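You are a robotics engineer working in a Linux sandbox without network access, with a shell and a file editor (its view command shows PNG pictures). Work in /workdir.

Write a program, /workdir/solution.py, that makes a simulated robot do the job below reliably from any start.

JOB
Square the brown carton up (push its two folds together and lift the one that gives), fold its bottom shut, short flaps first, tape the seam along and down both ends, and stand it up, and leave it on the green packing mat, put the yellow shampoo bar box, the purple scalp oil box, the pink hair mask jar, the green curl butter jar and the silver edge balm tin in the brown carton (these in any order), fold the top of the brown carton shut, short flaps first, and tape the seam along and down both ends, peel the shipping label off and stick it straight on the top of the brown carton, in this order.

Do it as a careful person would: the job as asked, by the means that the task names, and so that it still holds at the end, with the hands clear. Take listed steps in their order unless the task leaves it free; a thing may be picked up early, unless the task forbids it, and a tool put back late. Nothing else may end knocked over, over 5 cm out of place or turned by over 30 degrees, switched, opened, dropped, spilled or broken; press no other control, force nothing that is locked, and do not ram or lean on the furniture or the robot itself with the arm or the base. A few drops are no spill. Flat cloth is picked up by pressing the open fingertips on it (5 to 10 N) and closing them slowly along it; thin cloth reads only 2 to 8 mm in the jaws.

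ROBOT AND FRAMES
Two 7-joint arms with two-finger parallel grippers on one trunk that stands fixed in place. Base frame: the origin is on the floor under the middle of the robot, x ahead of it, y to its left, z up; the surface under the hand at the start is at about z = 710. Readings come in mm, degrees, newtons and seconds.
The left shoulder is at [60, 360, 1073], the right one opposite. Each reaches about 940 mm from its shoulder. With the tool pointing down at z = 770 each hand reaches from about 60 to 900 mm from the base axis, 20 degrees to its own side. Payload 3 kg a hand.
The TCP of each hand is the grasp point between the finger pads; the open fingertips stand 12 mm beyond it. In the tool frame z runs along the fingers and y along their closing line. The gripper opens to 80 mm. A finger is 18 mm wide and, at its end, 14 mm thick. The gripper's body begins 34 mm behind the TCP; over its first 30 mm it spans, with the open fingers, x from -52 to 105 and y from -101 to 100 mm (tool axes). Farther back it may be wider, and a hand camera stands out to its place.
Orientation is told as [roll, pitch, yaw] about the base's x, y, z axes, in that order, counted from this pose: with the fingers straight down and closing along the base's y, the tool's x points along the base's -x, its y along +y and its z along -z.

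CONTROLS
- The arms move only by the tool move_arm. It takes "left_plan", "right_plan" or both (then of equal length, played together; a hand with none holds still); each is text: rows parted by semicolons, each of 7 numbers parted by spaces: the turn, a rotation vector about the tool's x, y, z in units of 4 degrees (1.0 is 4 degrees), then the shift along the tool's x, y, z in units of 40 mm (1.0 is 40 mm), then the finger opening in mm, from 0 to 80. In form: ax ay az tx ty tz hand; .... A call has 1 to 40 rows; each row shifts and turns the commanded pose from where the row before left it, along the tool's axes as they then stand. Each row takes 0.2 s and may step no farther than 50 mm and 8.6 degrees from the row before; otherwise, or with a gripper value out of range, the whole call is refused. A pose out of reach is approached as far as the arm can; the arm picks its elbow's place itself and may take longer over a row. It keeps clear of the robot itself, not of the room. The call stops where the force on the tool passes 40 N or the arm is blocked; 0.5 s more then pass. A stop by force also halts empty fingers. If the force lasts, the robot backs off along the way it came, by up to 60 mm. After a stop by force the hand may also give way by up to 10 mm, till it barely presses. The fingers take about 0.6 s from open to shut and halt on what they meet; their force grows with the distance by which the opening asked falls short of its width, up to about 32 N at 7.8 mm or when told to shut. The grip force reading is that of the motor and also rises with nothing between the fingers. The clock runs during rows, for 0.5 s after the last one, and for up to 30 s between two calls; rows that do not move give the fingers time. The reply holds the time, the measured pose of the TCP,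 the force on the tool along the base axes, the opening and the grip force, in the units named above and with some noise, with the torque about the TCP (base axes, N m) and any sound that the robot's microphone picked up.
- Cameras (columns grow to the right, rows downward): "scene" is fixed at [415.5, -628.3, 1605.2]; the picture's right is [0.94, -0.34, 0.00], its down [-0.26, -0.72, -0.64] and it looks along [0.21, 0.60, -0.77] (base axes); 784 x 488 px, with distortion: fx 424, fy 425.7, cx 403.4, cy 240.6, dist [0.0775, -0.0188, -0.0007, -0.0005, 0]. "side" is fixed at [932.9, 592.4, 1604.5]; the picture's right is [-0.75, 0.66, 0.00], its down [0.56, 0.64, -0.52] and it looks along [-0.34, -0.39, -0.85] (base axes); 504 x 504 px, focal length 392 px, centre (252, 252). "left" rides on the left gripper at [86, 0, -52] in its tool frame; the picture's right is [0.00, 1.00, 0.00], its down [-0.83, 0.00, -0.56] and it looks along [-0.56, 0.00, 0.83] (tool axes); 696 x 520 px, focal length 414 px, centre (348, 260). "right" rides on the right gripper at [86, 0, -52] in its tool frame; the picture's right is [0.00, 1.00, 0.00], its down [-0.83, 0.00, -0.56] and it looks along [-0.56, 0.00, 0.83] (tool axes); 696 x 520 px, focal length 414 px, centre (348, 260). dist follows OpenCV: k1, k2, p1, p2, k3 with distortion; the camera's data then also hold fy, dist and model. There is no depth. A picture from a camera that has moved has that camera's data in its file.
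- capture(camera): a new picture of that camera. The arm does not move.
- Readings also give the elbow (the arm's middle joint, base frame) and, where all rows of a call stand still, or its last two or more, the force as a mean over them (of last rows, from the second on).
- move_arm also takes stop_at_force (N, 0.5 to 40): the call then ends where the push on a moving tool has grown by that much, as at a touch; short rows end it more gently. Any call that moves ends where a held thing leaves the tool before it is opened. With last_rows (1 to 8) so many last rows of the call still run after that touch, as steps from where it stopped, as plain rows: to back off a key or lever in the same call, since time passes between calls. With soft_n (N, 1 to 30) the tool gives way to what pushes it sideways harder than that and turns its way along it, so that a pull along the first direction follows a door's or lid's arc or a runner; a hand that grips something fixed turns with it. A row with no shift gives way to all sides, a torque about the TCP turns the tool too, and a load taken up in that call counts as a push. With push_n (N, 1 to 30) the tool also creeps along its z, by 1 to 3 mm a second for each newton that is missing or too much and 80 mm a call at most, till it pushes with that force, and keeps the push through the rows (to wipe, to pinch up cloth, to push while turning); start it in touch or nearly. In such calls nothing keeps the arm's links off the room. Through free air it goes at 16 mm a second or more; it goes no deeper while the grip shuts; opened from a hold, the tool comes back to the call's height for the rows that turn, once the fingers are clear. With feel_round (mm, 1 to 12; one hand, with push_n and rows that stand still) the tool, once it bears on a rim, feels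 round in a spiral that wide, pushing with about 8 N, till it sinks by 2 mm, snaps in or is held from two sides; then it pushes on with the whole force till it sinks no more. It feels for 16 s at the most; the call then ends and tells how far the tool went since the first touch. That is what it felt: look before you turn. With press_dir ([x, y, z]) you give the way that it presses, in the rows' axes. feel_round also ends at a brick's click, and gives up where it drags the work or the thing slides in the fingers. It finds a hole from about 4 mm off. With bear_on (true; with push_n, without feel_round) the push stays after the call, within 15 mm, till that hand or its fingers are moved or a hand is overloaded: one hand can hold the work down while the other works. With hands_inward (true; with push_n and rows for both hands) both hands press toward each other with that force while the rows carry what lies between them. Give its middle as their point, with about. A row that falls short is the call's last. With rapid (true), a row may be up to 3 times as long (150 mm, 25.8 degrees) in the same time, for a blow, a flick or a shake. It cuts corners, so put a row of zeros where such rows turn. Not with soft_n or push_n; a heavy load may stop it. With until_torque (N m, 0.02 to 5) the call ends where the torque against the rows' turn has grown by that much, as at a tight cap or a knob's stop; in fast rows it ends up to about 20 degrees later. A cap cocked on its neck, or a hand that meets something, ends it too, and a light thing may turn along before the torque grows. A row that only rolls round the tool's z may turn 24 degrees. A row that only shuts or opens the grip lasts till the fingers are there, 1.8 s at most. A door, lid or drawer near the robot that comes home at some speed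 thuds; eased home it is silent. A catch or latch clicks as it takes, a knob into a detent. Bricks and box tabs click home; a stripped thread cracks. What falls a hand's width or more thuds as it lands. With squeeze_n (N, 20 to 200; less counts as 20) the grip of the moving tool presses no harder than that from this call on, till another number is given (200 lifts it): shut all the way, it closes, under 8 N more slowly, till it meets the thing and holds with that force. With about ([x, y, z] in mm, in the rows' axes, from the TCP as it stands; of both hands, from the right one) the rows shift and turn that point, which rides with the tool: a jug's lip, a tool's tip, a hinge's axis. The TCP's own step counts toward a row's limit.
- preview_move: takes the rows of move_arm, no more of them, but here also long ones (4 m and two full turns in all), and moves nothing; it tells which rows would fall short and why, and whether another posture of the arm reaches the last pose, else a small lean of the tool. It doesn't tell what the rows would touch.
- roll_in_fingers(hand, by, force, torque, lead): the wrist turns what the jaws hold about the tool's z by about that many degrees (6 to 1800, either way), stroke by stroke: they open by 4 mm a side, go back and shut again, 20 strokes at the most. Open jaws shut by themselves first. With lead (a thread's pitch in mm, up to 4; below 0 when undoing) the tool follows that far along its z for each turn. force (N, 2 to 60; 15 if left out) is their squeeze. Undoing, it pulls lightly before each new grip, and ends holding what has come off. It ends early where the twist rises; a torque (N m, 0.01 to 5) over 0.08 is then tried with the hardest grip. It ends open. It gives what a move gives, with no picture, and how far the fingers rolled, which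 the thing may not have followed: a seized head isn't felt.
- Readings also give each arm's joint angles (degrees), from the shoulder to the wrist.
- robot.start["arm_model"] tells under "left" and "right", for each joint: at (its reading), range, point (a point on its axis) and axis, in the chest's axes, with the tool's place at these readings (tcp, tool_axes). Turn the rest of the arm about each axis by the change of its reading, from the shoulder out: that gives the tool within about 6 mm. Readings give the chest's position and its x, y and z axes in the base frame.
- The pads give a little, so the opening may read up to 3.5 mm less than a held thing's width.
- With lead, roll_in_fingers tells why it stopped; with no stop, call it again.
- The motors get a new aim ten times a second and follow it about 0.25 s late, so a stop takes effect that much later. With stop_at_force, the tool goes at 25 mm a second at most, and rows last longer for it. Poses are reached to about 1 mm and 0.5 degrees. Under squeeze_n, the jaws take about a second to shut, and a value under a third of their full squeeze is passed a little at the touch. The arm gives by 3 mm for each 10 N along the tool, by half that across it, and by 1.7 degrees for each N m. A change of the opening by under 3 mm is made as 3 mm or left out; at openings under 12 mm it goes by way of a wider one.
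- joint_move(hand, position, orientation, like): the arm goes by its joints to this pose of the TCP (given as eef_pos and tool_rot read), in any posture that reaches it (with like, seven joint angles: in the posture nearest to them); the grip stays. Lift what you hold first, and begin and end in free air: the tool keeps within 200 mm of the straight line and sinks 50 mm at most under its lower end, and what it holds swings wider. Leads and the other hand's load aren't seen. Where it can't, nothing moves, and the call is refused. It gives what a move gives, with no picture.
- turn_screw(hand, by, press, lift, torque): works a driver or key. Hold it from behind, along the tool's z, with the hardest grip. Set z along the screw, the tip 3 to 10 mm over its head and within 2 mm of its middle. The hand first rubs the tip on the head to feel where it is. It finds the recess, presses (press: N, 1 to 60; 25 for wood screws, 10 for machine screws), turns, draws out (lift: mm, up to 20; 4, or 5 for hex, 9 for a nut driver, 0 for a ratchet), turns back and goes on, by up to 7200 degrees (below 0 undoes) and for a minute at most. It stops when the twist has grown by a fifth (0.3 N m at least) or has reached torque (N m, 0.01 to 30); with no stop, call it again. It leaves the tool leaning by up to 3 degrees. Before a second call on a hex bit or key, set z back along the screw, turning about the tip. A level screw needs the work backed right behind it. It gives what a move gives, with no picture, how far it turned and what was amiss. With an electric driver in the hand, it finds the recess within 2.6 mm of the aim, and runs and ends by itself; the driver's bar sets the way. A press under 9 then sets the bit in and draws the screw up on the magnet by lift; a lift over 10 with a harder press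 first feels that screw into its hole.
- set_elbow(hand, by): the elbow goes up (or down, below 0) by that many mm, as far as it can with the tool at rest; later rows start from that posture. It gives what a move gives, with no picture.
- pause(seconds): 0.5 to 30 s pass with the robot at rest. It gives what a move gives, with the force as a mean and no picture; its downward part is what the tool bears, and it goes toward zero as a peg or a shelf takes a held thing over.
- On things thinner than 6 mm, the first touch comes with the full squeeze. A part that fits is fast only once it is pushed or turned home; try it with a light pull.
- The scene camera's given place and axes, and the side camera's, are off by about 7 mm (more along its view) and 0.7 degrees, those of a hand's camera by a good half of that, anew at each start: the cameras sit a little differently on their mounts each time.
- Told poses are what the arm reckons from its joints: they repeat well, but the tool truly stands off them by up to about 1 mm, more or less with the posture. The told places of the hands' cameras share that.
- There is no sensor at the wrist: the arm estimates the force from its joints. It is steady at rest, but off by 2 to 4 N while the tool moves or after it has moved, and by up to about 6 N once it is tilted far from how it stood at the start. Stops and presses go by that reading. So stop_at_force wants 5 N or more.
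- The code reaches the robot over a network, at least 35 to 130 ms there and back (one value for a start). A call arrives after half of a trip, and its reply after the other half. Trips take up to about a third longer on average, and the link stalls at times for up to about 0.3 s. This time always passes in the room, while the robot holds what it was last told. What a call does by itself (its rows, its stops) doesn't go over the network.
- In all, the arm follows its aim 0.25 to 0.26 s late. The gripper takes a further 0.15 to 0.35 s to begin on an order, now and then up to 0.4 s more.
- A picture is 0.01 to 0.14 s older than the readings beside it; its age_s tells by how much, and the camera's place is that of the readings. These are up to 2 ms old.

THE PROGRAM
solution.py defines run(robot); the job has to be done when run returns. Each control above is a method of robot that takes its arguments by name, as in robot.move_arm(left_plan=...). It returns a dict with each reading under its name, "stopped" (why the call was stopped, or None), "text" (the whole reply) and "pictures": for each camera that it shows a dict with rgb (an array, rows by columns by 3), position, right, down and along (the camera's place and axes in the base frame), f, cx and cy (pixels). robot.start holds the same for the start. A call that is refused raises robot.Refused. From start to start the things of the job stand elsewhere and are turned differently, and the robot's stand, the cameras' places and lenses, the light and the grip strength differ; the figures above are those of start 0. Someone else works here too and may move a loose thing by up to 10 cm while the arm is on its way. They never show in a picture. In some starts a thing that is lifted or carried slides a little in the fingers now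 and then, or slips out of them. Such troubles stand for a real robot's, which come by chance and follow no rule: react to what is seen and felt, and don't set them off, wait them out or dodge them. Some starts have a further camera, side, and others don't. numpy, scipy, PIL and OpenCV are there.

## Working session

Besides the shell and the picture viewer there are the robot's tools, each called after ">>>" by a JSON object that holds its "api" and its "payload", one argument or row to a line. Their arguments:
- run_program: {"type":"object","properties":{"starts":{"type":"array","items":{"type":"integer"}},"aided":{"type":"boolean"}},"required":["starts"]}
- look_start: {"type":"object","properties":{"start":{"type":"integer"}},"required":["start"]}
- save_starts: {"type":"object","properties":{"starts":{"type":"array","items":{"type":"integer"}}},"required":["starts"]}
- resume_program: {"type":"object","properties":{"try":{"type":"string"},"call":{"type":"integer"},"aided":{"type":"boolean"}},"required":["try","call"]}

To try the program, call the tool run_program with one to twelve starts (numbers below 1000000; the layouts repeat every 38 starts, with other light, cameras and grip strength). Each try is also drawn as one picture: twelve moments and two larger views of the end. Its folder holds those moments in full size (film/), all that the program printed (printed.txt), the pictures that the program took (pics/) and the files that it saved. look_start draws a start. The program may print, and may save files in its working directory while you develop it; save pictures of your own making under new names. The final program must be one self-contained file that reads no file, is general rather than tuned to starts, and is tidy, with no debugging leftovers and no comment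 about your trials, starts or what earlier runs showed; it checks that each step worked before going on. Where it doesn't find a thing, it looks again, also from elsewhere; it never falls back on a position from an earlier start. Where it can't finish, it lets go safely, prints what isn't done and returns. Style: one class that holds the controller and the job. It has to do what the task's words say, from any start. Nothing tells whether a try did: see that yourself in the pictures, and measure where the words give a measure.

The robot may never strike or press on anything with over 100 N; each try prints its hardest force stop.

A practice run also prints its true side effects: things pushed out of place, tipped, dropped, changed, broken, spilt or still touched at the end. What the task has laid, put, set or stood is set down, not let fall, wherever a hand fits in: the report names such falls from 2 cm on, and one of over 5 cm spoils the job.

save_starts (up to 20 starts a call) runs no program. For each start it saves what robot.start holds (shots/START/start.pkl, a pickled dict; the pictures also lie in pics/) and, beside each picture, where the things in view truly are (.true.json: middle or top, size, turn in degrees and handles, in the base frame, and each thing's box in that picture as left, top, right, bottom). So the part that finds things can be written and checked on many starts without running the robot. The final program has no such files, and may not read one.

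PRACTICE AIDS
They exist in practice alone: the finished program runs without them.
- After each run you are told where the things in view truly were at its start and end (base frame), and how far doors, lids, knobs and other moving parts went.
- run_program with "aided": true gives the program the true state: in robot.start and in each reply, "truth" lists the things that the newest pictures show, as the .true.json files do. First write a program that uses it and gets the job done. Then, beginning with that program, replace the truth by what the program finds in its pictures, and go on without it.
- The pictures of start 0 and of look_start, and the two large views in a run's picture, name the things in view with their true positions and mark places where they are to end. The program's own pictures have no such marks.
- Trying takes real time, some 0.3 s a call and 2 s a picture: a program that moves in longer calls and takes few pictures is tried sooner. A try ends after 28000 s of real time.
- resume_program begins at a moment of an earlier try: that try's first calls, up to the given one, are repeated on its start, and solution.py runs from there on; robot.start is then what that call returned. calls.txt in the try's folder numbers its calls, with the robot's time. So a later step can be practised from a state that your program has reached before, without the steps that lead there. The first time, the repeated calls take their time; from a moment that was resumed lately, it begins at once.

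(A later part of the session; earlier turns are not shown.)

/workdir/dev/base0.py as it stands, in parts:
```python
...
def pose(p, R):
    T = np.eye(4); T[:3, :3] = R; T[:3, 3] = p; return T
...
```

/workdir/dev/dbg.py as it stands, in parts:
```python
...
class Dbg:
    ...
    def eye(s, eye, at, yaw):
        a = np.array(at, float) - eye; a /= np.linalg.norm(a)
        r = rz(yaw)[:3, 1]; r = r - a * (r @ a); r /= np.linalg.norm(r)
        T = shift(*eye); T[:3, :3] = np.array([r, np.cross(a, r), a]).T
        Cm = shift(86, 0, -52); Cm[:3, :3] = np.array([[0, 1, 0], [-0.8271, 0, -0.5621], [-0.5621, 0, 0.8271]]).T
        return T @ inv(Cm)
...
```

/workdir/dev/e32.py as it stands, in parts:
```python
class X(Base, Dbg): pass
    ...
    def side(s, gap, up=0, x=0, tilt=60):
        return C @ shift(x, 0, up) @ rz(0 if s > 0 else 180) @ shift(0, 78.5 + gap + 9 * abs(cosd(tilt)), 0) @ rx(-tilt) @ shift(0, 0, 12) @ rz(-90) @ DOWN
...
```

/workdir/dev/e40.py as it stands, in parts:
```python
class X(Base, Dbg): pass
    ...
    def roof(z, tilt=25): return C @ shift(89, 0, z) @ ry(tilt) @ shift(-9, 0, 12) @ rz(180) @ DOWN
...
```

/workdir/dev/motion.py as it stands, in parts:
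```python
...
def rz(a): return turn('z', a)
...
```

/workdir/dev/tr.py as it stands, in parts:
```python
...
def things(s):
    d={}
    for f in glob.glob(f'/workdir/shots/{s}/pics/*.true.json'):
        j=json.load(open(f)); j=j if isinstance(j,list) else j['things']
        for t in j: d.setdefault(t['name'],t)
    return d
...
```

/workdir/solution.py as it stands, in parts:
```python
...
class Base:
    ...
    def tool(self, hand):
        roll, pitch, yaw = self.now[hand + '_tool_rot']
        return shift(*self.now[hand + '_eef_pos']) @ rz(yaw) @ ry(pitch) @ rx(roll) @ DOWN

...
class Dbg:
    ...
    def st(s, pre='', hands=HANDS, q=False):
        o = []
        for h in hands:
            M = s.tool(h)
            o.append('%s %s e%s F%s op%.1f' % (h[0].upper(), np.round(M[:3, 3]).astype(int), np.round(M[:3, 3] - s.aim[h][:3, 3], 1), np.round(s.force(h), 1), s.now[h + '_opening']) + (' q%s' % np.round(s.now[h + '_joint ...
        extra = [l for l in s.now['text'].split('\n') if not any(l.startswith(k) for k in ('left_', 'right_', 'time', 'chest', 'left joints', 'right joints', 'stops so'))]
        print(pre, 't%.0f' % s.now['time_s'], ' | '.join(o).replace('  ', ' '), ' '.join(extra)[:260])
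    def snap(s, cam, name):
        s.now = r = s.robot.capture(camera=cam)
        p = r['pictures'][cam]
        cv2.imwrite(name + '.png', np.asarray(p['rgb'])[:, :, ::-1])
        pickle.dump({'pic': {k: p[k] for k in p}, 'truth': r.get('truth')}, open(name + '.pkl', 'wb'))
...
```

>>> {"api": "resume_program", "payload": {
  "try": "027_start0",
  "call": 92,
  "aided": true
}}

```text
start 0: the program ran to its end; ended at 294 s after 26 calls; force stops 0; side effects: none; picture: runs/053_start0/film.png
truly, at the start (base frame, mm): brown carton middle [675.0, 123.0, 714.0], turned -85.0 degrees; green packing mat top [660.0, 55.0, 712.0], turned -90.0 degrees; yellow shampoo bar box middle [687.0, 489.0, 725.0], turned -23.0 degrees; brown carton inside top [631.0, 119.0, 790.0], turned -85.0 degrees; purple scalp oil box middle [729.0, 384.0, 727.0], turned -65.0 degrees; pink hair mask jar middle [592.0, 341.0, 731.0], turned 34.0 degrees; green curl butter jar middle [403.0, 332.0, 731.0], turned 111.0 degrees; silver edge balm tin middle [920.0, 211.0, 724.0], turned 70.0 degrees; shipping label middle [706.0, -417.0, 785.0], turned -95.0 degrees; brown carton back bottom flap middle [600.0, -34.0, 723.0], turned to 0.0 degrees (shut 90.0, open 0.0); brown carton right bottom flap middle [607.0, -64.0, 716.0], turned to -0.0 degrees (shut 90.0, open 0.0); brown carton back wall middle [689.0, -26.0, 723.0], turned to 178.0 degrees (shut 90.0, open 0.0); brown carton front bottom flap middle [586.0, 115.0, 714.0], turned to 0.0 degrees (shut 90.0, open 0.0); brown carton right wall middle [692.0, -56.0, 716.0], turned to 2.0 degrees (shut 90.0, open 0.0); brown carton left bottom flap middle [588.0, 146.0, 720.0], turned to 0.0 degrees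 (shut 90.0, open 0.0); red tape gun middle [620.0, -250.0, 739.0], turned 0.0 degrees
truly, at the end (base frame, mm): brown carton middle [631.0, -102.0, 838.0], turned 0.0 degrees; green packing mat top [660.0, 55.0, 712.0], turned -90.0 degrees; yellow shampoo bar box middle [687.0, 489.0, 725.0], turned -23.0 degrees; purple scalp oil box middle [729.0, 384.0, 727.0], turned -65.0 degrees; pink hair mask jar middle [592.0, 341.0, 731.0], turned 34.0 degrees; green curl butter jar middle [403.0, 332.0, 731.0], turned 111.0 degrees; silver edge balm tin middle [920.0, 211.0, 724.0], turned 70.0 degrees; shipping label middle [706.0, -417.0, 785.0], turned -95.0 degrees; brown carton back bottom flap middle [638.0, 22.0, 913.0], turned to 51.6 degrees (shut 90.0, open 0.0); brown carton front bottom flap middle [631.0, -72.0, 913.0], turned to 51.7 degrees (shut 90.0, open 0.0); brown carton right bottom flap middle [703.0, -23.0, 882.0], turned to 94.6 degrees (shut 90.0, open 0.0); brown carton left bottom flap middle [566.0, -26.0, 881.0], turned to 95.9 degrees (shut 90.0, open 0.0); brown carton back wall middle [638.0, 52.0, 838.0], turned to 92.6 degrees (shut 90.0, open 0.0); brown carton right wall middle [741.0, -25.0, 838.0], turned to 87.4 degrees (shut 90.0, open 0.0); brown carton left wall middle [528.0, -24.0, 838.0], turned to 87.4 degrees (shut 90.0, open 0.0); brown carton front top flap middle [631.0, -101.0, 750.0], turned to 1.1 degrees (shut 90.0, open 0.0)
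truly, parts that move: brown carton back bottom flap turns from 90 (shut) to 0 (open) degrees: 0 at the start, -2.7 to 90.4 on the way, 51.6 at the end; brown carton right bottom flap turns from 90 (shut) to 0 (open) degrees: -0 at the start, -0 to 157.4 on the way, 94.6 at the end; brown carton back wall turns from 90 (shut) to 0 (open) degrees: 178 at the start, 45.3 to 178 on the way, 92.6 at the end; brown carton front bottom flap turns from 90 (shut) to 0 (open) degrees: 0 at the start, -2.6 to 90.5 on the way, 51.7 at the end; brown carton right wall turns from 90 (shut) to 0 (open) degrees: 2 at the start, 2 to 134.7 on the way, 87.4 at the end; brown carton left bottom flap turns from 90 (shut) to 0 (open) degrees: 0 at the start, 0 to 159.7 on the way, 95.9 at the end; brown carton right top flap turns from 90 (shut) to 0 (open) degrees: -0 at the start, -0 to -0 on the way, -0 at the end; brown carton back top flap turns from 90 (shut) to 0 (open) degrees: 0 at the start, 0 to 0 on the way, 0 at the end
 0.6] F[-0.9 1.4 1.6] op80.1 
   F  ([564.0, 43.0, 838.0], -89.0, 90) lbf=147 rbf=146 rw=88
a156 t254 L [646 168 857] e[-0.8 -1.5 0.3] F[ 0.2 -0.6 3.4] op80.1 | R [636 -85 857] e[0.3 0.8 0.6] F[-0.2 3.1 0.6] op80.1 
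   F  ([564.0, 43.0, 838.0], -90.0, 90) lbf=153 rbf=152 rw=88
a162 t255 L [646 172 855] e[-0.5 -1.3 0.4] F[-0.7 -2.1 3.2] op80.1 | R [635 -88 855] e[0.2 1.2 0.7] F[-0.7 2.3 1.6] op80.1 
   F  ([564.0, 43.0, 838.0], -90.0, 90) lbf=159 rbf=157 rw=88
   F  ([564.0, 43.0, 838.0], -90.0, 90) lbf=160 rbf=157 rw=88
a30 t264 L [647 184 930] e[-0.7 0.6 -0.5] F[1.4 0.5 0.1] op80.1 | R [ 635 -100 930] e[ 0.2 -0.2 -0.3] F[ 1. -0.3 -1.7] op80.1 
   F  ([564.0, 43.0, 838.0], -89.0, 90) lbf=99 rbf=99 rw=87
   C [640.5  40.5 838. ] 91.0 87.4
pinched t271 L [717 96 950] e[-0.3 -0.5 -0.7] F[-0.3 1.9 0.2] op3.1 | R [564 -16 950] e[ 0.3 -0.3 -0.3] F[-1.6 -1.2 -0.9] op3.1 
   F  ([564.0, 43.0, 838.0], -89.0, 90) lbf=99 rbf=99 rw=87
turned t274 L [579 53 950] e[-0.7 0. -0.5] F[0.6 0.4 0.6] op3.1 q[ 12 18 20 114 -8 48 36] | R [ 690 -102 951] e[ 0.4 0.2 -0.3] F[-0.1 2.7 -2.4] op3.1 q[ -1  33  28  94 -17  58 -147] 
   F  ([632.0, -102.0, 839.0], -1.0, 90) lbf=96 rbf=95 rw=88
   C [635. -25. 838.] 0.0 87.5
a20 t282 L [636 52 944] e[ 0.8 3. -0.1] F[1.4 9.8 2.3] op80.1 | R [ 637 -102 945] e[ 1.9 -3.1 0.4] F[-0.9 -6.7 2.4] op80.1 
   F  ([632.0, -102.0, 838.0], 0.0, 90) bbf=16 fbf=16 lbf=96 rbf=95 rw=87
a30 t283 L [636 44 940] e[ 1.  2.9 -0.1] F[-0.3 9.  3.9] op80.1 | R [637 -94 942] e[ 1.6 -2.7 1.1] F[ 0.5 -7.4 1. ] op80.1 
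   F  ([632.0, -102.0, 838.0], 0.0, 90) bbf=27 fbf=26 lbf=96 rbf=95 rw=87
a60 t284 L [636 25 925] e[0.9 1. 2.6] F[1.2 3.4 7.3] op79.8 | R [637 -75 926] e[ 1.7 -0.8 3.2] F[ 0.6 -3.1 6.5] op79.8 
   F  ([632.0, -102.0, 838.0], 0.0, 90) bbf=56 fbf=56 lbf=96 rbf=95 rw=87
a85 t286 L [636  5 912] e[1.1 2.4 1.4] F[2.5 6.6 6.5] op79.8 | R [637 -54 914] e[ 1.7 -2.  2.7] F[-0.8 -6.  3.9] op79.8 
   F  ([632.0, -102.0, 838.0], 0.0, 90) bbf=81 fbf=80 lbf=96 rbf=95 rw=88
a98 t287 L [636  4 905] e[1.1 0.9 4.3] F[ 1.9 3.4 10.9] op79.8 | R [637 -54 905] e[ 1.6 -0.6 4.4] F[ 0.5 -2.1 7.5] op79.8 
   F  ([632.0, -102.0, 838.0], 0.0, 90) bbf=90 fbf=90 lbf=96 rbf=95 rw=88
held t291 L [636  4 905] e[1.1 0.9 4.3] F[ 1.6 3.8 11.1] op79.8 | R [637 -54 905] e[ 1.6 -0.6 4.4] F[ 0.5 -2.1 7.5] op79.8 
   F  ([632.0, -102.0, 838.0], 0.0, 90) bbf=90 fbf=90 lbf=96 rbf=95 rw=88
   F  ([631.0, -102.0, 838.0], 0.0, 90) bbf=52 fbf=52 lbf=96 rbf=95 rw=87
   C [634.5 -25.  838. ] 0.0 87.4
```

```bash
cd /workdir; python3 - <<'EOF'
import re
L=open('/workdir/runs/046_start0/printed.txt').read().split('\n')
for l in L:
    if l.startswith('   F'):
        m=re.match(r'   F  \(\[(.*?)\], (.*?), (.*?)\)(.*)',l)
        print('      ',m.group(1)[:-7],m.group(2),' '.join(w for w in m.group(4).split() if 'tf' in w)) if m else print(l[:60])
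    elif l.startswith('   C'): print(l)
    else: print(re.sub(r' e\[.*?\]| op[\d.]+| q\[.*?\]','',l)[:110],end='')
EOF
```

```text
above t516 L [676 243 976] F[0.9 1.4 0.3] | R [ 613 -201 975] F[-1.3 -1.  0.2] under t518 L [670 198 805] F[2.3 1.3 0.8] | R [ 619 -157 804] F[-0.6 -1.1 -1.7]        568.0, 32.0 82.0 ltf=-81 rtf=-77
a-65 t520 L [670 195 838] F[ 1.9 1.2 -0.8] | R [ 619 -154 837] F[-0.1 -1. -0.7]        568.0, 32.0 82.0 ltf=-61 rtf=-57
a-50 t521 L [669 188 852] F[ 1.  2.2 -1.4] | R [ 620 -146 851] F[-1.6 0.5 -0.4]        568.0, 32.0 81.0 ltf=-49 rtf=-46
a-35 t522 L [667 176 864] F[2.3 2.8 0.2] | R [ 622 -135 864] F[-0.7 -1.4 -1.8]        568.0, 34.0 80.0 ltf=-36 rtf=-32
a-15 t523 L [664 158 875] F[2.1 4.6 0.5] | R [ 625 -117 875] F[-1.3 -2.2 -0.7]        568.0, 34.0 80.0 btf=-8 ftf=-15 ltf=-18 rtf=-13
a0 t524 L [662 142 879] F[1.8 3.2 0.9] | R [ 627 -101 879] F[-0.8 -2.1 -1.1]        568.0, 34.0 80.0 btf=-8 ftf=-15 ltf=-3
a30 t526 L [658 112 874] F[2.1 2.9 2.2] | R [631 -70 874] F[ 0.4 0. -0.3]        567.0, 34.0 80.0 btf=-8 ftf=-15 ltf=26 rtf=30
off t533 L [669 192 959] F[1. 1.5 0.6] | R [ 620 -150 958] F[ 0.4 -0.6 0.1]        568.0, 34.0 80.0 btf=-8 ftf=-15 ltf=4 rtf=8
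   C [643.6  20.7 764. ] 80.0 87.5
       568.0, 34.0 80.0 btf=-8 ftf=-15 ltf=4 rtf=8
a30 t539 L [670 161 856] F[1.4 4. 1.2] | R [ 619 -120 855] F[-1.1 -0.2 0.3]        567.0, 33.0 80.0 btf=-8 ftf=-15 ltf=26 rtf=33
a90 t541 L [664 126 824] F[2.2 6. 5.5] | R [625 -86 823] F[-1.8 -5.6 3.1]        567.0, 33.0 80.0 btf=-8 ltf=86 rtf=86
a100 t542 L [664 126 817] F[1.4 4.4 6.6] | R [625 -86 817] F[-1.7 -4.1 6.7]        567.0, 34.0 80.0 btf=-8 ltf=95 rtf=95
a108 t542 L [664 127 811] F[1.3 3.5 7.9] | R [626 -86 811] F[-1.2 -3.6 5.6]        567.0, 33.0 80.0 btf=-8 ltf=105 rtf=103
a30 t549 L [669 160 856] F[ 2. -0.7 1.1] | R [ 619 -120 855] F[ 1. -1. -2.2]        566.0, 34.0 80.0 btf=-8 ftf=-15 ltf=47 rtf=44
   C [642.5  23.5 764. ] 80.0 87.5
pinched t558 L [732 64 876] F[-2.1 0.  1.9] | R [555 -18 876] F[ 3.3 0.6 -2.6]        568.0, 34.0 80.0 btf=-2 ftf=-3 ltf=47 rtf=47
turned t564 L [574 121 877] F[-0.8 -1.2 -1.3] | R [682 -38 878] F[ 1.3 2.4 -3.6]        630.0, -36.0 179.0 ftf=-2 ltf=47 rtf=47
   C [627.5  40.  764.5] 179.0 87.5
       630.0, -37.0 179.0 btf=-6 ftf=-9 ltf=47 rtf=44
above t570 L [630 76 936] F[1.1 1.8 1.2] | R [660 -84 950] F[-1.  1.5 -1.2] shorts t572 L [632 76 817] F[5.6 1.1 7.2] | R [660 -85 879] F[-0.5 1.7 -0.7]        614.0, -34.0 -179.0 btf=-6 ftf=-9 ltf=106 rtf=82
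a10 t574 L [632 76 817] F[4.4 1.3 7.1] | R [660 -43 882] F[-0.2 -2.  0. ]        614.0, -34.0 -179.0 btf=-6 ftf=5 ltf=106 rtf=82
a30 t575 L [632 77 816] F[3.5 2.5 7.4] | R [661 -26 876] F[-0.4 -7.3 1.3]        614.0, -34.0 -179.0 btf=-6 ftf=23 ltf=107 rtf=82
a60 t576 L [631 76 815] F[3.9 2.4 4.5] | R [662 -3 857] F[-1.1 -1.6 7. ]        614.0, -34.0 -179.0 btf=-6 ftf=52 ltf=109 rtf=85
a85 t578 L [631 78 814] F[2.8 5.3 2.4] | R [663 16 840] F[-0.7 -3.7 4.4]        612.0, -31.0 180.0 btf=-6 ftf=78 ltf=110 rtf=88
a98 t579 L [631 78 815] F[2.7 4.8 2.7] | R [663 16 831] F[ 0.9 -0.7 6.6]        612.0, -31.0 180.0 btf=-6 ftf=90 ltf=110 rtf=90
left out t581 L [595 163 880] F[1.1 1.1 1.1] | R [662 17 831] F[-3.5 -2.8 8.3]        612.0, -31.0 -180.0 btf=-6 ftf=90 ltf=90 rtf=90
a30 t583 L [596 105 876] F[1.3 7.7 3.4] | R [662 16 831] F[-1.4 -1.  7.5]        612.0, -31.0 -180.0 btf=32 ftf=90 ltf=90 rtf=90
a60 t584 L [596 84 855] F[2.4 2.5 6.9] | R [662 16 831] F[-1.3 -1.  7.5]        612.0, -31.0 -180.0 btf=60 ftf=90 ltf=90 rtf=90
a85 t586 L [595 63 839] F[2. 3.8 4.6] | R [662 16 831] F[-1.5 -1.2 7.3]        612.0, -31.0 -180.0 btf=82 ftf=90 ltf=90 rtf=90
a98 t587 L [595 62 831] F[ 1.1 -0.6 12.9] | R [662 16 831] F[-0.7 -1.  6.9]        612.0, -31.0 -180.0 btf=90 ftf=90 ltf=90 rtf=90
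held t592 L [595 62 831] F[ 1.1 -0.7 12.9] | R [662 16 831] F[-0.8 -1.  6.9]        612.0, -31.0 -180.0 btf=90 ftf=90 ltf=90 rtf=90
       612.0, -31.0 -180.0 btf=51 ftf=53 ltf=89 rtf=89
   C [608.5  45.5 764. ] -180.0 87.5
```

```bash
cd /workdir; python3 - <<'EOF'
import sys; sys.path.insert(0,'dev')
from motion import *; from tr import *
im=np.full((1100,1500,3),255,np.uint8)
def P(x,y,o=0): return (int(380+o-y*0.62*1),int(420-x*0.62*1))
names={'yellow shampoo bar box':(0,200,220),'purple scalp oil box':(200,0,150),'pink hair mask jar':(150,100,255),'green curl butter jar':(0,180,0),'silver edge balm tin':(120,120,120)}
im=np.full((820,1640,3),255,np.uint8)
def P(x,y): return (int(520-y*0.9),int(400-x*0.9))
def Q(x,y): return (int(1350-y*0.75),int(860-x*0.75))
cv2.rectangle(im,P(145,200),P(-145,-200),(0,120,0),2)
md=[]
for s in range(38):
    d=things(s); M=d.get('green packing mat')
    if not M: print(s,'nomat'); continue
    mx,my=M['top'][:2]; ps=[]
    for n,c in names.items():
        if n not in d: print(s,'missing',n); continue
        x,y=d[n]['centre'][:2]; ps.append((x,y))
        cv2.circle(im,P(x-mx,y-my),4,c,-1); cv2.circle(im,Q(x,y),4,c,-1)
        if y-my<290 or np.hypot(x-60,y-360)>790: cv2.putText(im,str(s),P(x-mx+4,y-my-4),0,0.4,(0,0,0)); cv2.putText(im,str(s),Q(x+4,y-4),0,0.4,(0,0,0))
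    ps=np.array(ps); D=np.linalg.norm(ps[:,None]-ps,axis=2)+1e4*np.eye(len(ps)); md.append(int(D.min()))
    for n,c in (('red tape gun',(0,0,255)),('carton leaflet',(0,0,0))):
        if n in d: x,y=d[n]['centre'][:2]; cv2.drawMarker(im,P(x-mx,y-my),c,0,8)
    c=d['brown carton']; f=np.array(c['centre'][:2])+rz(c['yaw'])[:2,0]*75
    cv2.line(im,P(f[0]-mx,f[1]-my),P(*(f-[mx,my]+rz(c['yaw']+90)[:2,0]*20)),(0,80,160),1); cv2.circle(im,P(f[0]-mx,f[1]-my),2,(0,80,160),-1)
cv2.circle(im,Q(60,360),int(790*0.75),(255,0,0),1)
for v in range(300,1001,100): cv2.putText(im,str(v),Q(v,-100),0,0.4,(0,0,0))
for v in range(0,601,100): cv2.putText(im,str(v),Q(250,v),0,0.4,(0,0,0))
cv2.imwrite('v/m.png',im); print(sorted(md))
EOF
```

```text
Traceback (most recent call last):
  File "<stdin>", line 23, in <module>
KeyError: 'brown carton'
```

View /workdir/v/m.png

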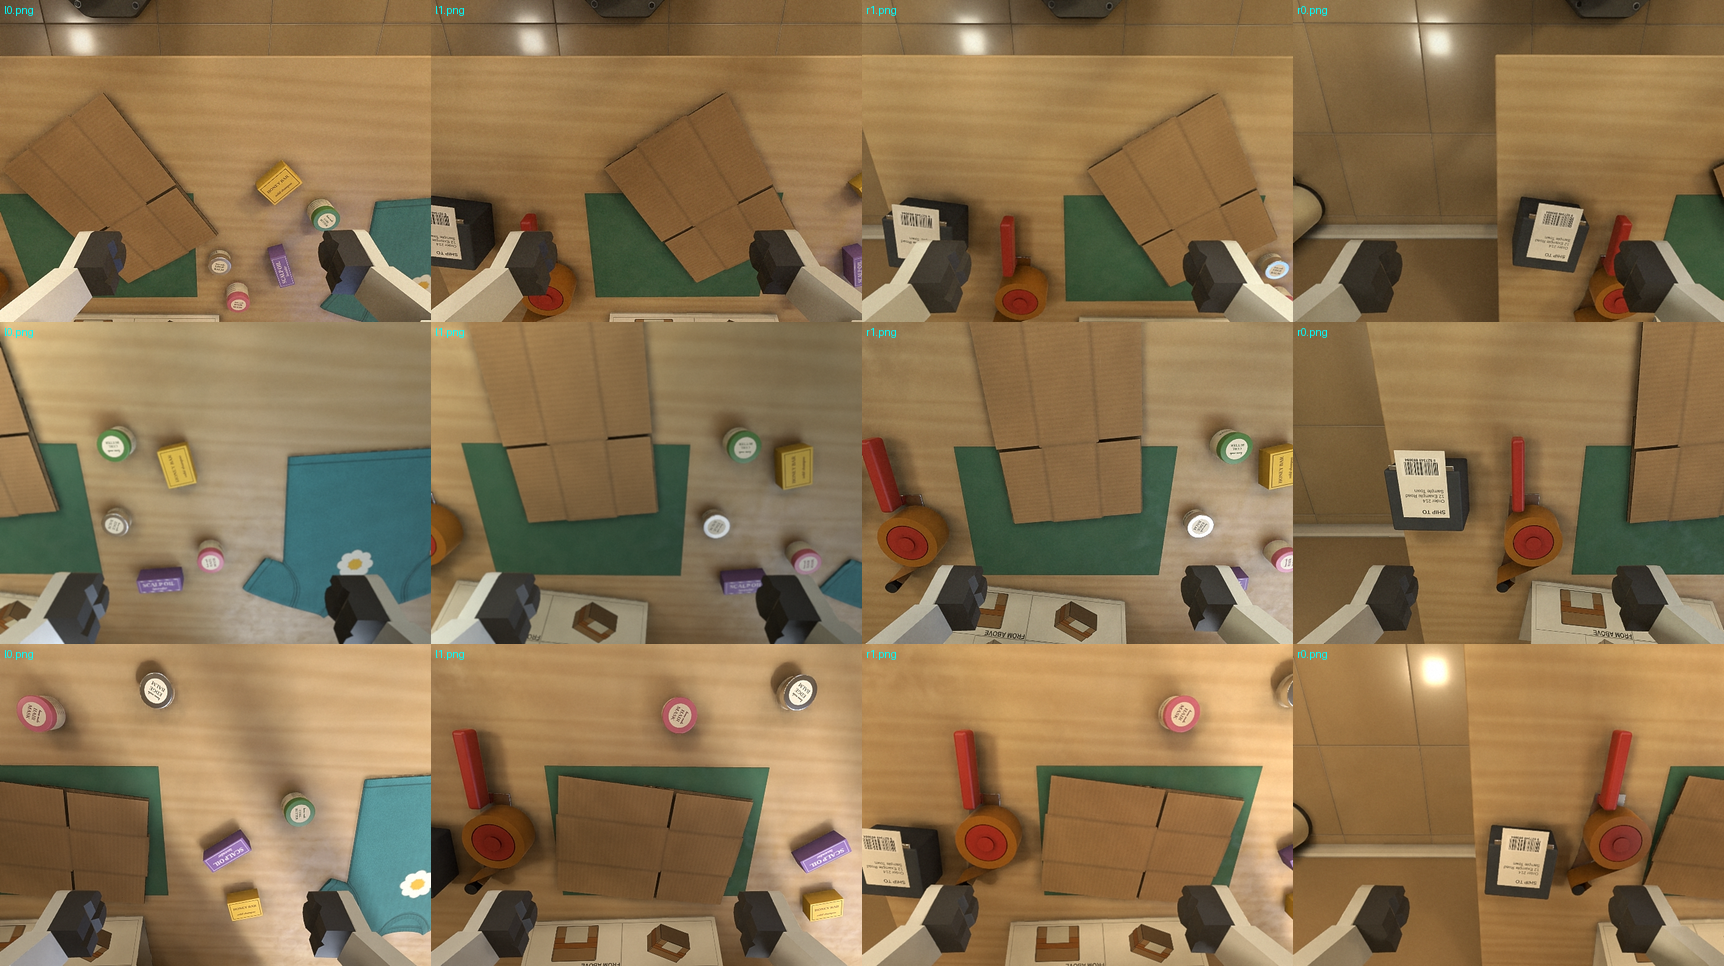

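```bash
cd /workdir && python3 - <<'EOF'
import sys; sys.path.insert(0,'dev')
from motion import *; from tr import *
names={'yellow shampoo bar box':(0,200,220),'purple scalp oil box':(200,0,150),'pink hair mask jar':(150,100,255),'green curl butter jar':(0,180,0),'silver edge balm tin':(120,120,120)}
im=np.full((640,1400,3),255,np.uint8)
def P(x,y): return (int(460-y*0.85),int(330-x*0.85))
def Q(x,y): return (int(1300-y*0.75),int(780-x*0.75))
cv2.rectangle(im,P(145,200),P(-145,-200),(0,120,0),2)
md=[]
for s in range(38):
    d=things(s); M=d.get('green packing mat')
    mx,my=M['top'][:2]; ps=[]
    for n,c in names.items():
        if n not in d: print(s,'missing',n); continue
        x,y=d[n]['centre'][:2]; ps.append((x,y))
        cv2.circle(im,P(x-mx,y-my),4,c,-1); cv2.circle(im,Q(x,y),4,c,-1)
        if y-my<270 or np.hypot(x-60,y-360)>790: cv2.putText(im,str(s),P(x-mx+4,y-my-4),0,0.4,(0,0,0)); cv2.putText(im,str(s),Q(x+4,y-4),0,0.4,(0,0,0))
    ps=np.array(ps); D=np.linalg.norm(ps[:,None]-ps,axis=2)+1e4*np.eye(len(ps)); md.append(int(D.min()))
    for n,c in (('red tape gun',(0,0,255)),('carton leaflet',(0,0,0))):
        if n in d: x,y=d[n]['centre'][:2]; cv2.drawMarker(im,P(x-mx,y-my),c,0,8)
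    c=d.get('brown carton')
    if c:
        f=np.array(c['centre'][:2])+rz(c['yaw'])[:2,0]*75
        cv2.line(im,P(f[0]-mx,f[1]-my),P(*(f-[mx,my]+rz(c['yaw']+90)[:2,0]*20)),(0,80,160),1); cv2.circle(im,P(f[0]-mx,f[1]-my),2,(0,80,160),-1)
cv2.circle(im,Q(60,360),int(790*0.75),(255,0,0),1)
for v in range(300,1001,100): cv2.putText(im,str(v),Q(v,-80),0,0.4,(0,0,0))
for v in range(0,601,100): cv2.putText(im,str(v),Q(250,v),0,0.4,(0,0,0))
cv2.imwrite('v/m.png',im); print(sorted(md))
EOF
```

```text
[71, 78, 88, 89, 90, 94, 95, 97, 97, 99, 102, 102, 104, 105, 105, 105, 106, 107, 107, 111, 112, 113, 118, 119, 119, 119, 120, 124, 126, 127, 128, 128, 130, 130, 136, 144, 145, 160]
```

View /workdir/v/m.png

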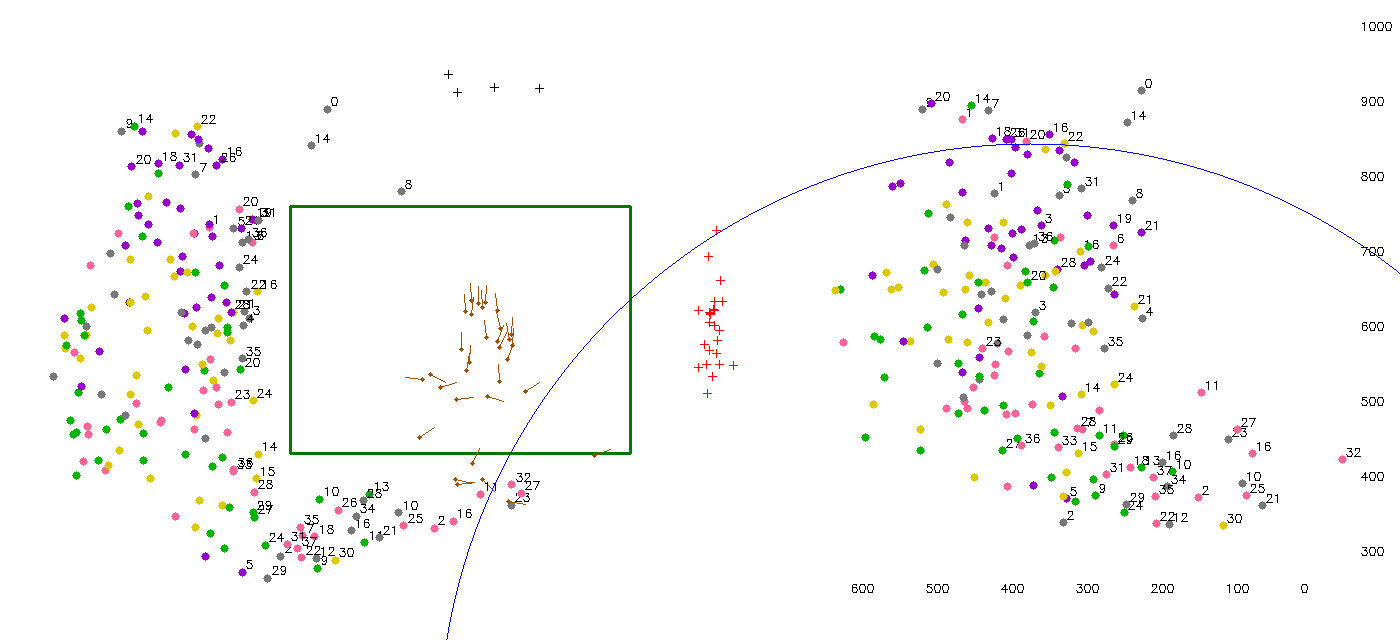

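```bash
cd /workdir && mkdir -p src && cat > src/a_geo.py <<'EOF'
"""Erect, fill, tape and label a carton with two arms. Lengths are in mm, angles in degrees, forces in N."""
import cv2
import numpy as np
from scipy import ndimage
from scipy.optimize import least_squares
from scipy.spatial.transform import Rotation

HANDS = ('left', 'right')
SIDES = (1, -1)
DOWN = np.diag([-1.0, 1.0, -1.0, 1.0])
SHOULDER = np.array([60.0, 360.0, 1073.0])
EASY_JOINTS = [0, 10, 0, 120, 0, 60, 0]

TABLE, MAT = 710.0, 712.0
MAT_HALF = np.array([145.0, 200.0])

# The carton between its creases: half length, half width, wall height, flap length and board thickness.
LONG, WIDE, WALL, FLAP, BOARD = 105.0, 75.0, 101.0, 75.0, 3.5
# Height of the upper long creases over the mat, by which end is up.
CREASE = {'bottom': 176.7, 'top': 102.7}

# Length, width (across the jaws) and height.
GOODS = {'silver tin': (50, 50, 28), 'yellow box': (68, 50, 30), 'pink jar': (52, 52, 42),
         'purple box': (90, 34, 34), 'green jar': (52, 52, 42)}
# Place along the carton, sideways tilt of the hand, and lowest height of the TCP.
SLOTS = {'silver tin': (-58, -15, 762), 'yellow box': (58, 15, 762), 'pink jar': (-3, -3, 762),
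         'purple box': (-56, -10, 775), 'green jar': (56, 8, 785)}
LEAN = 13.0

inv = np.linalg.inv
norm = np.linalg.norm


def shift(x, y, z):
    T = np.eye(4)
    T[:3, 3] = x, y, z
    return T


def turn(axis, degrees):
    T = np.eye(4)
    T[:3, :3] = Rotation.from_euler(axis, degrees, degrees=True).as_matrix()
    return T


def rx(a):
    return turn('x', a)


def ry(a):
    return turn('y', a)


def rz(a):
    return turn('z', a)


def sind(a):
    return np.sin(np.radians(a))


def cosd(a):
    return np.cos(np.radians(a))


def wrap(a, period=360):
    return (a + period / 2) % period - period / 2


def yaw_of(T):
    return np.degrees(np.arctan2(T[1, 0], T[0, 0]))


def on_mat(x, y, yaw=0.0):
    return shift(x, y, MAT) @ rz(yaw)


def apply(T, points):
    return np.asarray(points, float) @ T[:3, :3].T + T[:3, 3]


def angle_between(A, B):
    return np.degrees(Rotation.from_matrix(A[:3, :3].T @ B[:3, :3]).magnitude())


def blend(A, B, t):
    T = shift(*(A[:3, 3] * (1 - t) + B[:3, 3] * t))
    T[:3, :3] = A[:3, :3] @ Rotation.from_rotvec(t * Rotation.from_matrix(A[:3, :3].T @ B[:3, :3]).as_rotvec()).as_matrix()
    return T


def raised(T, dz):
    return shift(0, 0, dz) @ T


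def edgewise(side, tilt=0.0):
    """Fingers side by side along x, camera outward, the hand leaning toward its own side."""
    return rx(-side * tilt) @ rz(-side * 90) @ DOWN


def touch(point, normal, R):
    """The pose with orientation R whose leading fingertip edge lies on a surface at this point."""
    corner = min((R[:3, :3] @ [x, 0, 12] for x in (-9, 9)), key=lambda c: c @ normal)
    return shift(*(np.asarray(point, float) - corner)) @ R


def outer_face(frame, side, half, angle, radius, tilt, gap=0.0, along=0.0):
    """Fingertips on the outside of a flap that hinges at y = side * half and is folded in by this angle."""
    normal = np.array([0, cosd(angle), sind(angle)])
    point = np.array([along, half - radius * sind(angle), radius * cosd(angle)]) + (BOARD + gap) * normal
    return frame @ rz(90 - 90 * side) @ touch(point, normal, edgewise(1, tilt))


def inner_face(frame, side, angle, gap=0.0, radius=55.0):
    """Fingertips on the inside of a short flap that is bent outward by this angle."""
    normal = np.array([0, -cosd(angle), sind(angle)])
    point = np.array([0, LONG + radius * sind(angle), radius * cosd(angle)]) + gap * normal
    return frame @ rz(90 - 90 * side) @ touch(point, normal, edgewise(1, max(angle - 90, 0) / 3))


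def short_push(frame, side, angle, gap=0.0, radius=42.0):
    """One finger on a short flap, the other outside the wall, so that the flap can go deep into the carton."""
    y = LONG - radius * sind(angle) + (BOARD + gap) * cosd(angle)
    z = radius * cosd(angle) + (BOARD + gap) * sind(angle)
    return frame @ shift(0, side * y, z) @ rx(-side * 5) @ shift(0, side * (54 if angle < 85 else 42), 12) @ DOWN


def long_pinch(frame, side, height=62.0, spread=0.0):
    """The jaws over a long flap that is bent outward by spread."""
    return frame @ rz(90 - 90 * side) @ shift(-55, WIDE + BOARD / 2, 0) @ rx(-spread) @ shift(0, 0, height) @ DOWN


def arm_spheres(T):
    """Rough balls (x, y, z, radius) around the open left hand, its wrist and its forearm; None when out of reach."""
    hand = [(0, s * y, z, r) for s in SIDES for y, z, r in ((47, 4, 9), (48, -9, 10), (52, -22, 12))]
    hand += [(0, y, z, 22) for y in np.linspace(-81, 81, 7) for z in (-54, -92)]
    hand += [(-38, 0, -63, 18), (93, 0, -66, 21), (55, 0, -85, 14), (0, 0, -135, 46), (0, 0, -175, 48), (0, 0, -215, 52)]
    hand = np.array(hand, float)
    axis = T[:3, 2]
    wrist = T[:3, 3] - 207 * axis
    out = wrist - SHOULDER
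    out -= axis * (out @ axis)
    joint = wrist - 88 * out / norm(out)
    line = joint - SHOULDER
    reach = norm(line)
    if not 260 < reach < 700:
        return None
    line /= reach
    up = np.array([0, 0, 1.0]) - line * line[2]
    ahead = (reach ** 2 + 327 ** 2 - 393 ** 2) / (2 * reach)
    elbow = SHOULDER + ahead * line + np.sqrt(327 ** 2 - ahead ** 2) * up / norm(up)
    if (joint - elbow) @ axis < -0.35 * 393:
        return None
    arm = [np.r_[joint + t * (elbow - joint), 64] for t in (0, 0.2, 0.4, 0.6)] + [np.r_[(joint + wrist) / 2, 56]]
    return np.vstack([np.c_[apply(T, hand[:, :3]), hand[:, 3]], arm])


def clearance(spheres, frame, half):
    """Least distance from the balls to the box with this middle and these half sizes."""
    d = np.abs(apply(inv(frame), spheres[:, :3])) - half
    return (norm(np.maximum(d, 0), axis=1) + np.minimum(d.max(1), 0) - spheres[:, 3]).min()


# The tape gun in its own frame (lying, x from the handle to the roller), and that frame when it stands on its roller.
GUN_GRIP = shift(-42, -17, 0) @ DOWN
GUN_ROLLER = np.array([142.0, -52.0, 0.0])
GUN_UPRIGHT = ry(90) @ rx(90) @ rx(-180) @ np.eye(4)
GUN_UPRIGHT = np.array([[0, -1, 0, 0], [0, 0, 1, 0], [-1, 0, 0, 0], [0, 0, 0, 1.0]])

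EOF
sed -i '/^GUN_UPRIGHT = ry/d' src/a_geo.py
cat > src/c_job.py <<'EOF'

class Packer:
    """The arm controller and the packing job. A step that fails raises RuntimeError."""

    def __init__(self, robot):
        self.robot = robot
        self.now = robot.start
        self.aim = {h: self.tool(h) for h in HANDS}
        self.jaws = {h: 80.0 for h in HANDS}
        self.sounds = []
        self.mat = None
        self.carton = None
        self.goods = {}
        self.gun = None
        self.label = None

    # ------------------------------------------------------------------ controller

    def tool(self, hand):
        roll, pitch, yaw = self.now[hand + '_tool_rot']
        return shift(*self.now[hand + '_eef_pos']) @ rz(yaw) @ ry(pitch) @ rx(roll) @ DOWN

    def force(self, hand):
        return np.array(self.now[hand + '_force'])

    def moment(self, hand):
        return np.array(self.now[hand + '_moment'])

    def opening(self, hand):
        return self.now[hand + '_opening']

    def note(self, reply):
        self.now = reply
        for line in reply['text'].splitlines():
            if line.startswith('heard:'):
                self.sounds += line[6:].replace(',', ' ').split()

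    def move(self, left=None, right=None, jaws=None, step=45.0, swing=8.0, rest=0, **options):
        """Take the hands in step through these poses. False if the motion was stopped or fell short."""
        paths = {h: [p] if isinstance(p, np.ndarray) else list(p) for h, p in zip(HANDS, (left, right)) if p is not None}
        self.jaws.update(jaws or {})
        for h in jaws or {}:
            paths.setdefault(h, [self.aim[h]])
        poses = {h: [self.aim[h]] for h in paths}
        for k in range(max(map(len, paths.values()))):
            legs = {h: (poses[h][-1], p[min(k, len(p) - 1)]) for h, p in paths.items()}
            rows = max(max(norm(a[:3, 3] - b[:3, 3]) / step, angle_between(a, b) / swing, 0.5) for a, b in legs.values())
            rows = int(np.ceil(rows))
            for h, (a, b) in legs.items():
                poses[h] += [blend(a, b, (i + 1) / rows) for i in range(rows)]
        for p in poses.values():
            p += [p[-1]] * rest
            count = len(p) - 1
        for first in range(0, count, 40):
            last = min(first + 40, count)
            plans = {h + '_plan': '; '.join(self.row(p[i], p[i + 1], self.jaws[h]) for i in range(first, last))
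                     for h, p in poses.items()}
            self.note(self.robot.move_arm(**plans, **options))
            arrived = True
            for h, p in poses.items():
                gap = norm(self.tool(h)[:3, 3] - p[last][:3, 3])
                lost = self.now['stopped'] or 'short' in self.now['text'] or gap > 4 + 0.6 * norm(self.force(h))
                self.aim[h] = self.tool(h) if lost else p[last]
                arrived = arrived and not lost
            if not arrived:
                return False
        return True

    @staticmethod
    def row(a, b, opening):
        d = inv(a) @ b
        values = np.r_[np.degrees(Rotation.from_matrix(d[:3, :3]).as_rotvec()) / 4, d[:3, 3] / 40, opening]
        return ' '.join('%.6f' % v for v in values)

    def go(self, left=None, right=None, **options):
        if not self.move(left, right, **options):
            raise RuntimeError('a hand did not get where it was sent (%s)' % (self.now['stopped'] or 'out of reach'))

    def pair(self, pose, values=None, opening=None, **options):
        """Both hands to pose(side), or through pose(side, value) for each value."""
        paths = [pose(s) if values is None else [pose(s, v) for v in values] for s in SIDES]
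        self.go(*paths, jaws=None if opening is None else dict.fromkeys(HANDS, opening), **options)

    def wait(self, seconds):
        self.note(self.robot.pause(seconds=seconds))

    def lift(self, height, hands=HANDS):
        """Straight up, until the TCPs are at least this high."""
        low = {h: raised(self.aim[h], height - self.aim[h][2, 3]) for h in hands if self.aim[h][2, 3] < height - 2}
        if low:
            self.move(**low)

    def unwind(self, hand):
        """Bring an elbow that has drifted aside back over the arm."""
        joints = self.now[hand + '_joint angles']
        if max(abs(joints[0]), abs(joints[2])) < 50:
            return
        T = self.aim[hand]
        angles = Rotation.from_matrix((T @ DOWN)[:3, :3]).as_euler('xyz', degrees=True)
        try:
            self.note(self.robot.joint_move(hand=hand, position=T[:3, 3].tolist(), orientation=angles.tolist(), like=EASY_JOINTS))
            self.aim[hand] = self.tool(hand)
        except self.robot.Refused:
            pass

    @staticmethod
    def parking(side):
        return shift(480, side * 400, 1030) @ edgewise(side)

    def viewpoint(self, side):
        """Beside the carton, with the camera on the line where it meets the mat."""
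        x, y = self.carton[:2, 3]
        return shift(min(x - 30, 640), y + side * 235, 1030) @ edgewise(side, 14)

    def step_back(self):
        self.lift(990)
        self.pair(self.viewpoint, opening=80)
        for hand in HANDS:
            self.unwind(hand)

    def spot(self, kind):
        """Where the carton is worked on: on the mat, as near as both arms need it."""
        x, y = self.mat
        if kind == 'flat':
            return on_mat(min(x - 5, max(x - 45, 640), 690), y)
        if kind == 'across':
            return on_mat(min(x - 10, max(x - 60, 650), 680), y - 60, 90)
        return on_mat(min(x - 10, max(x - 33, 640), 690), max(y - 80, min(y, -100)))

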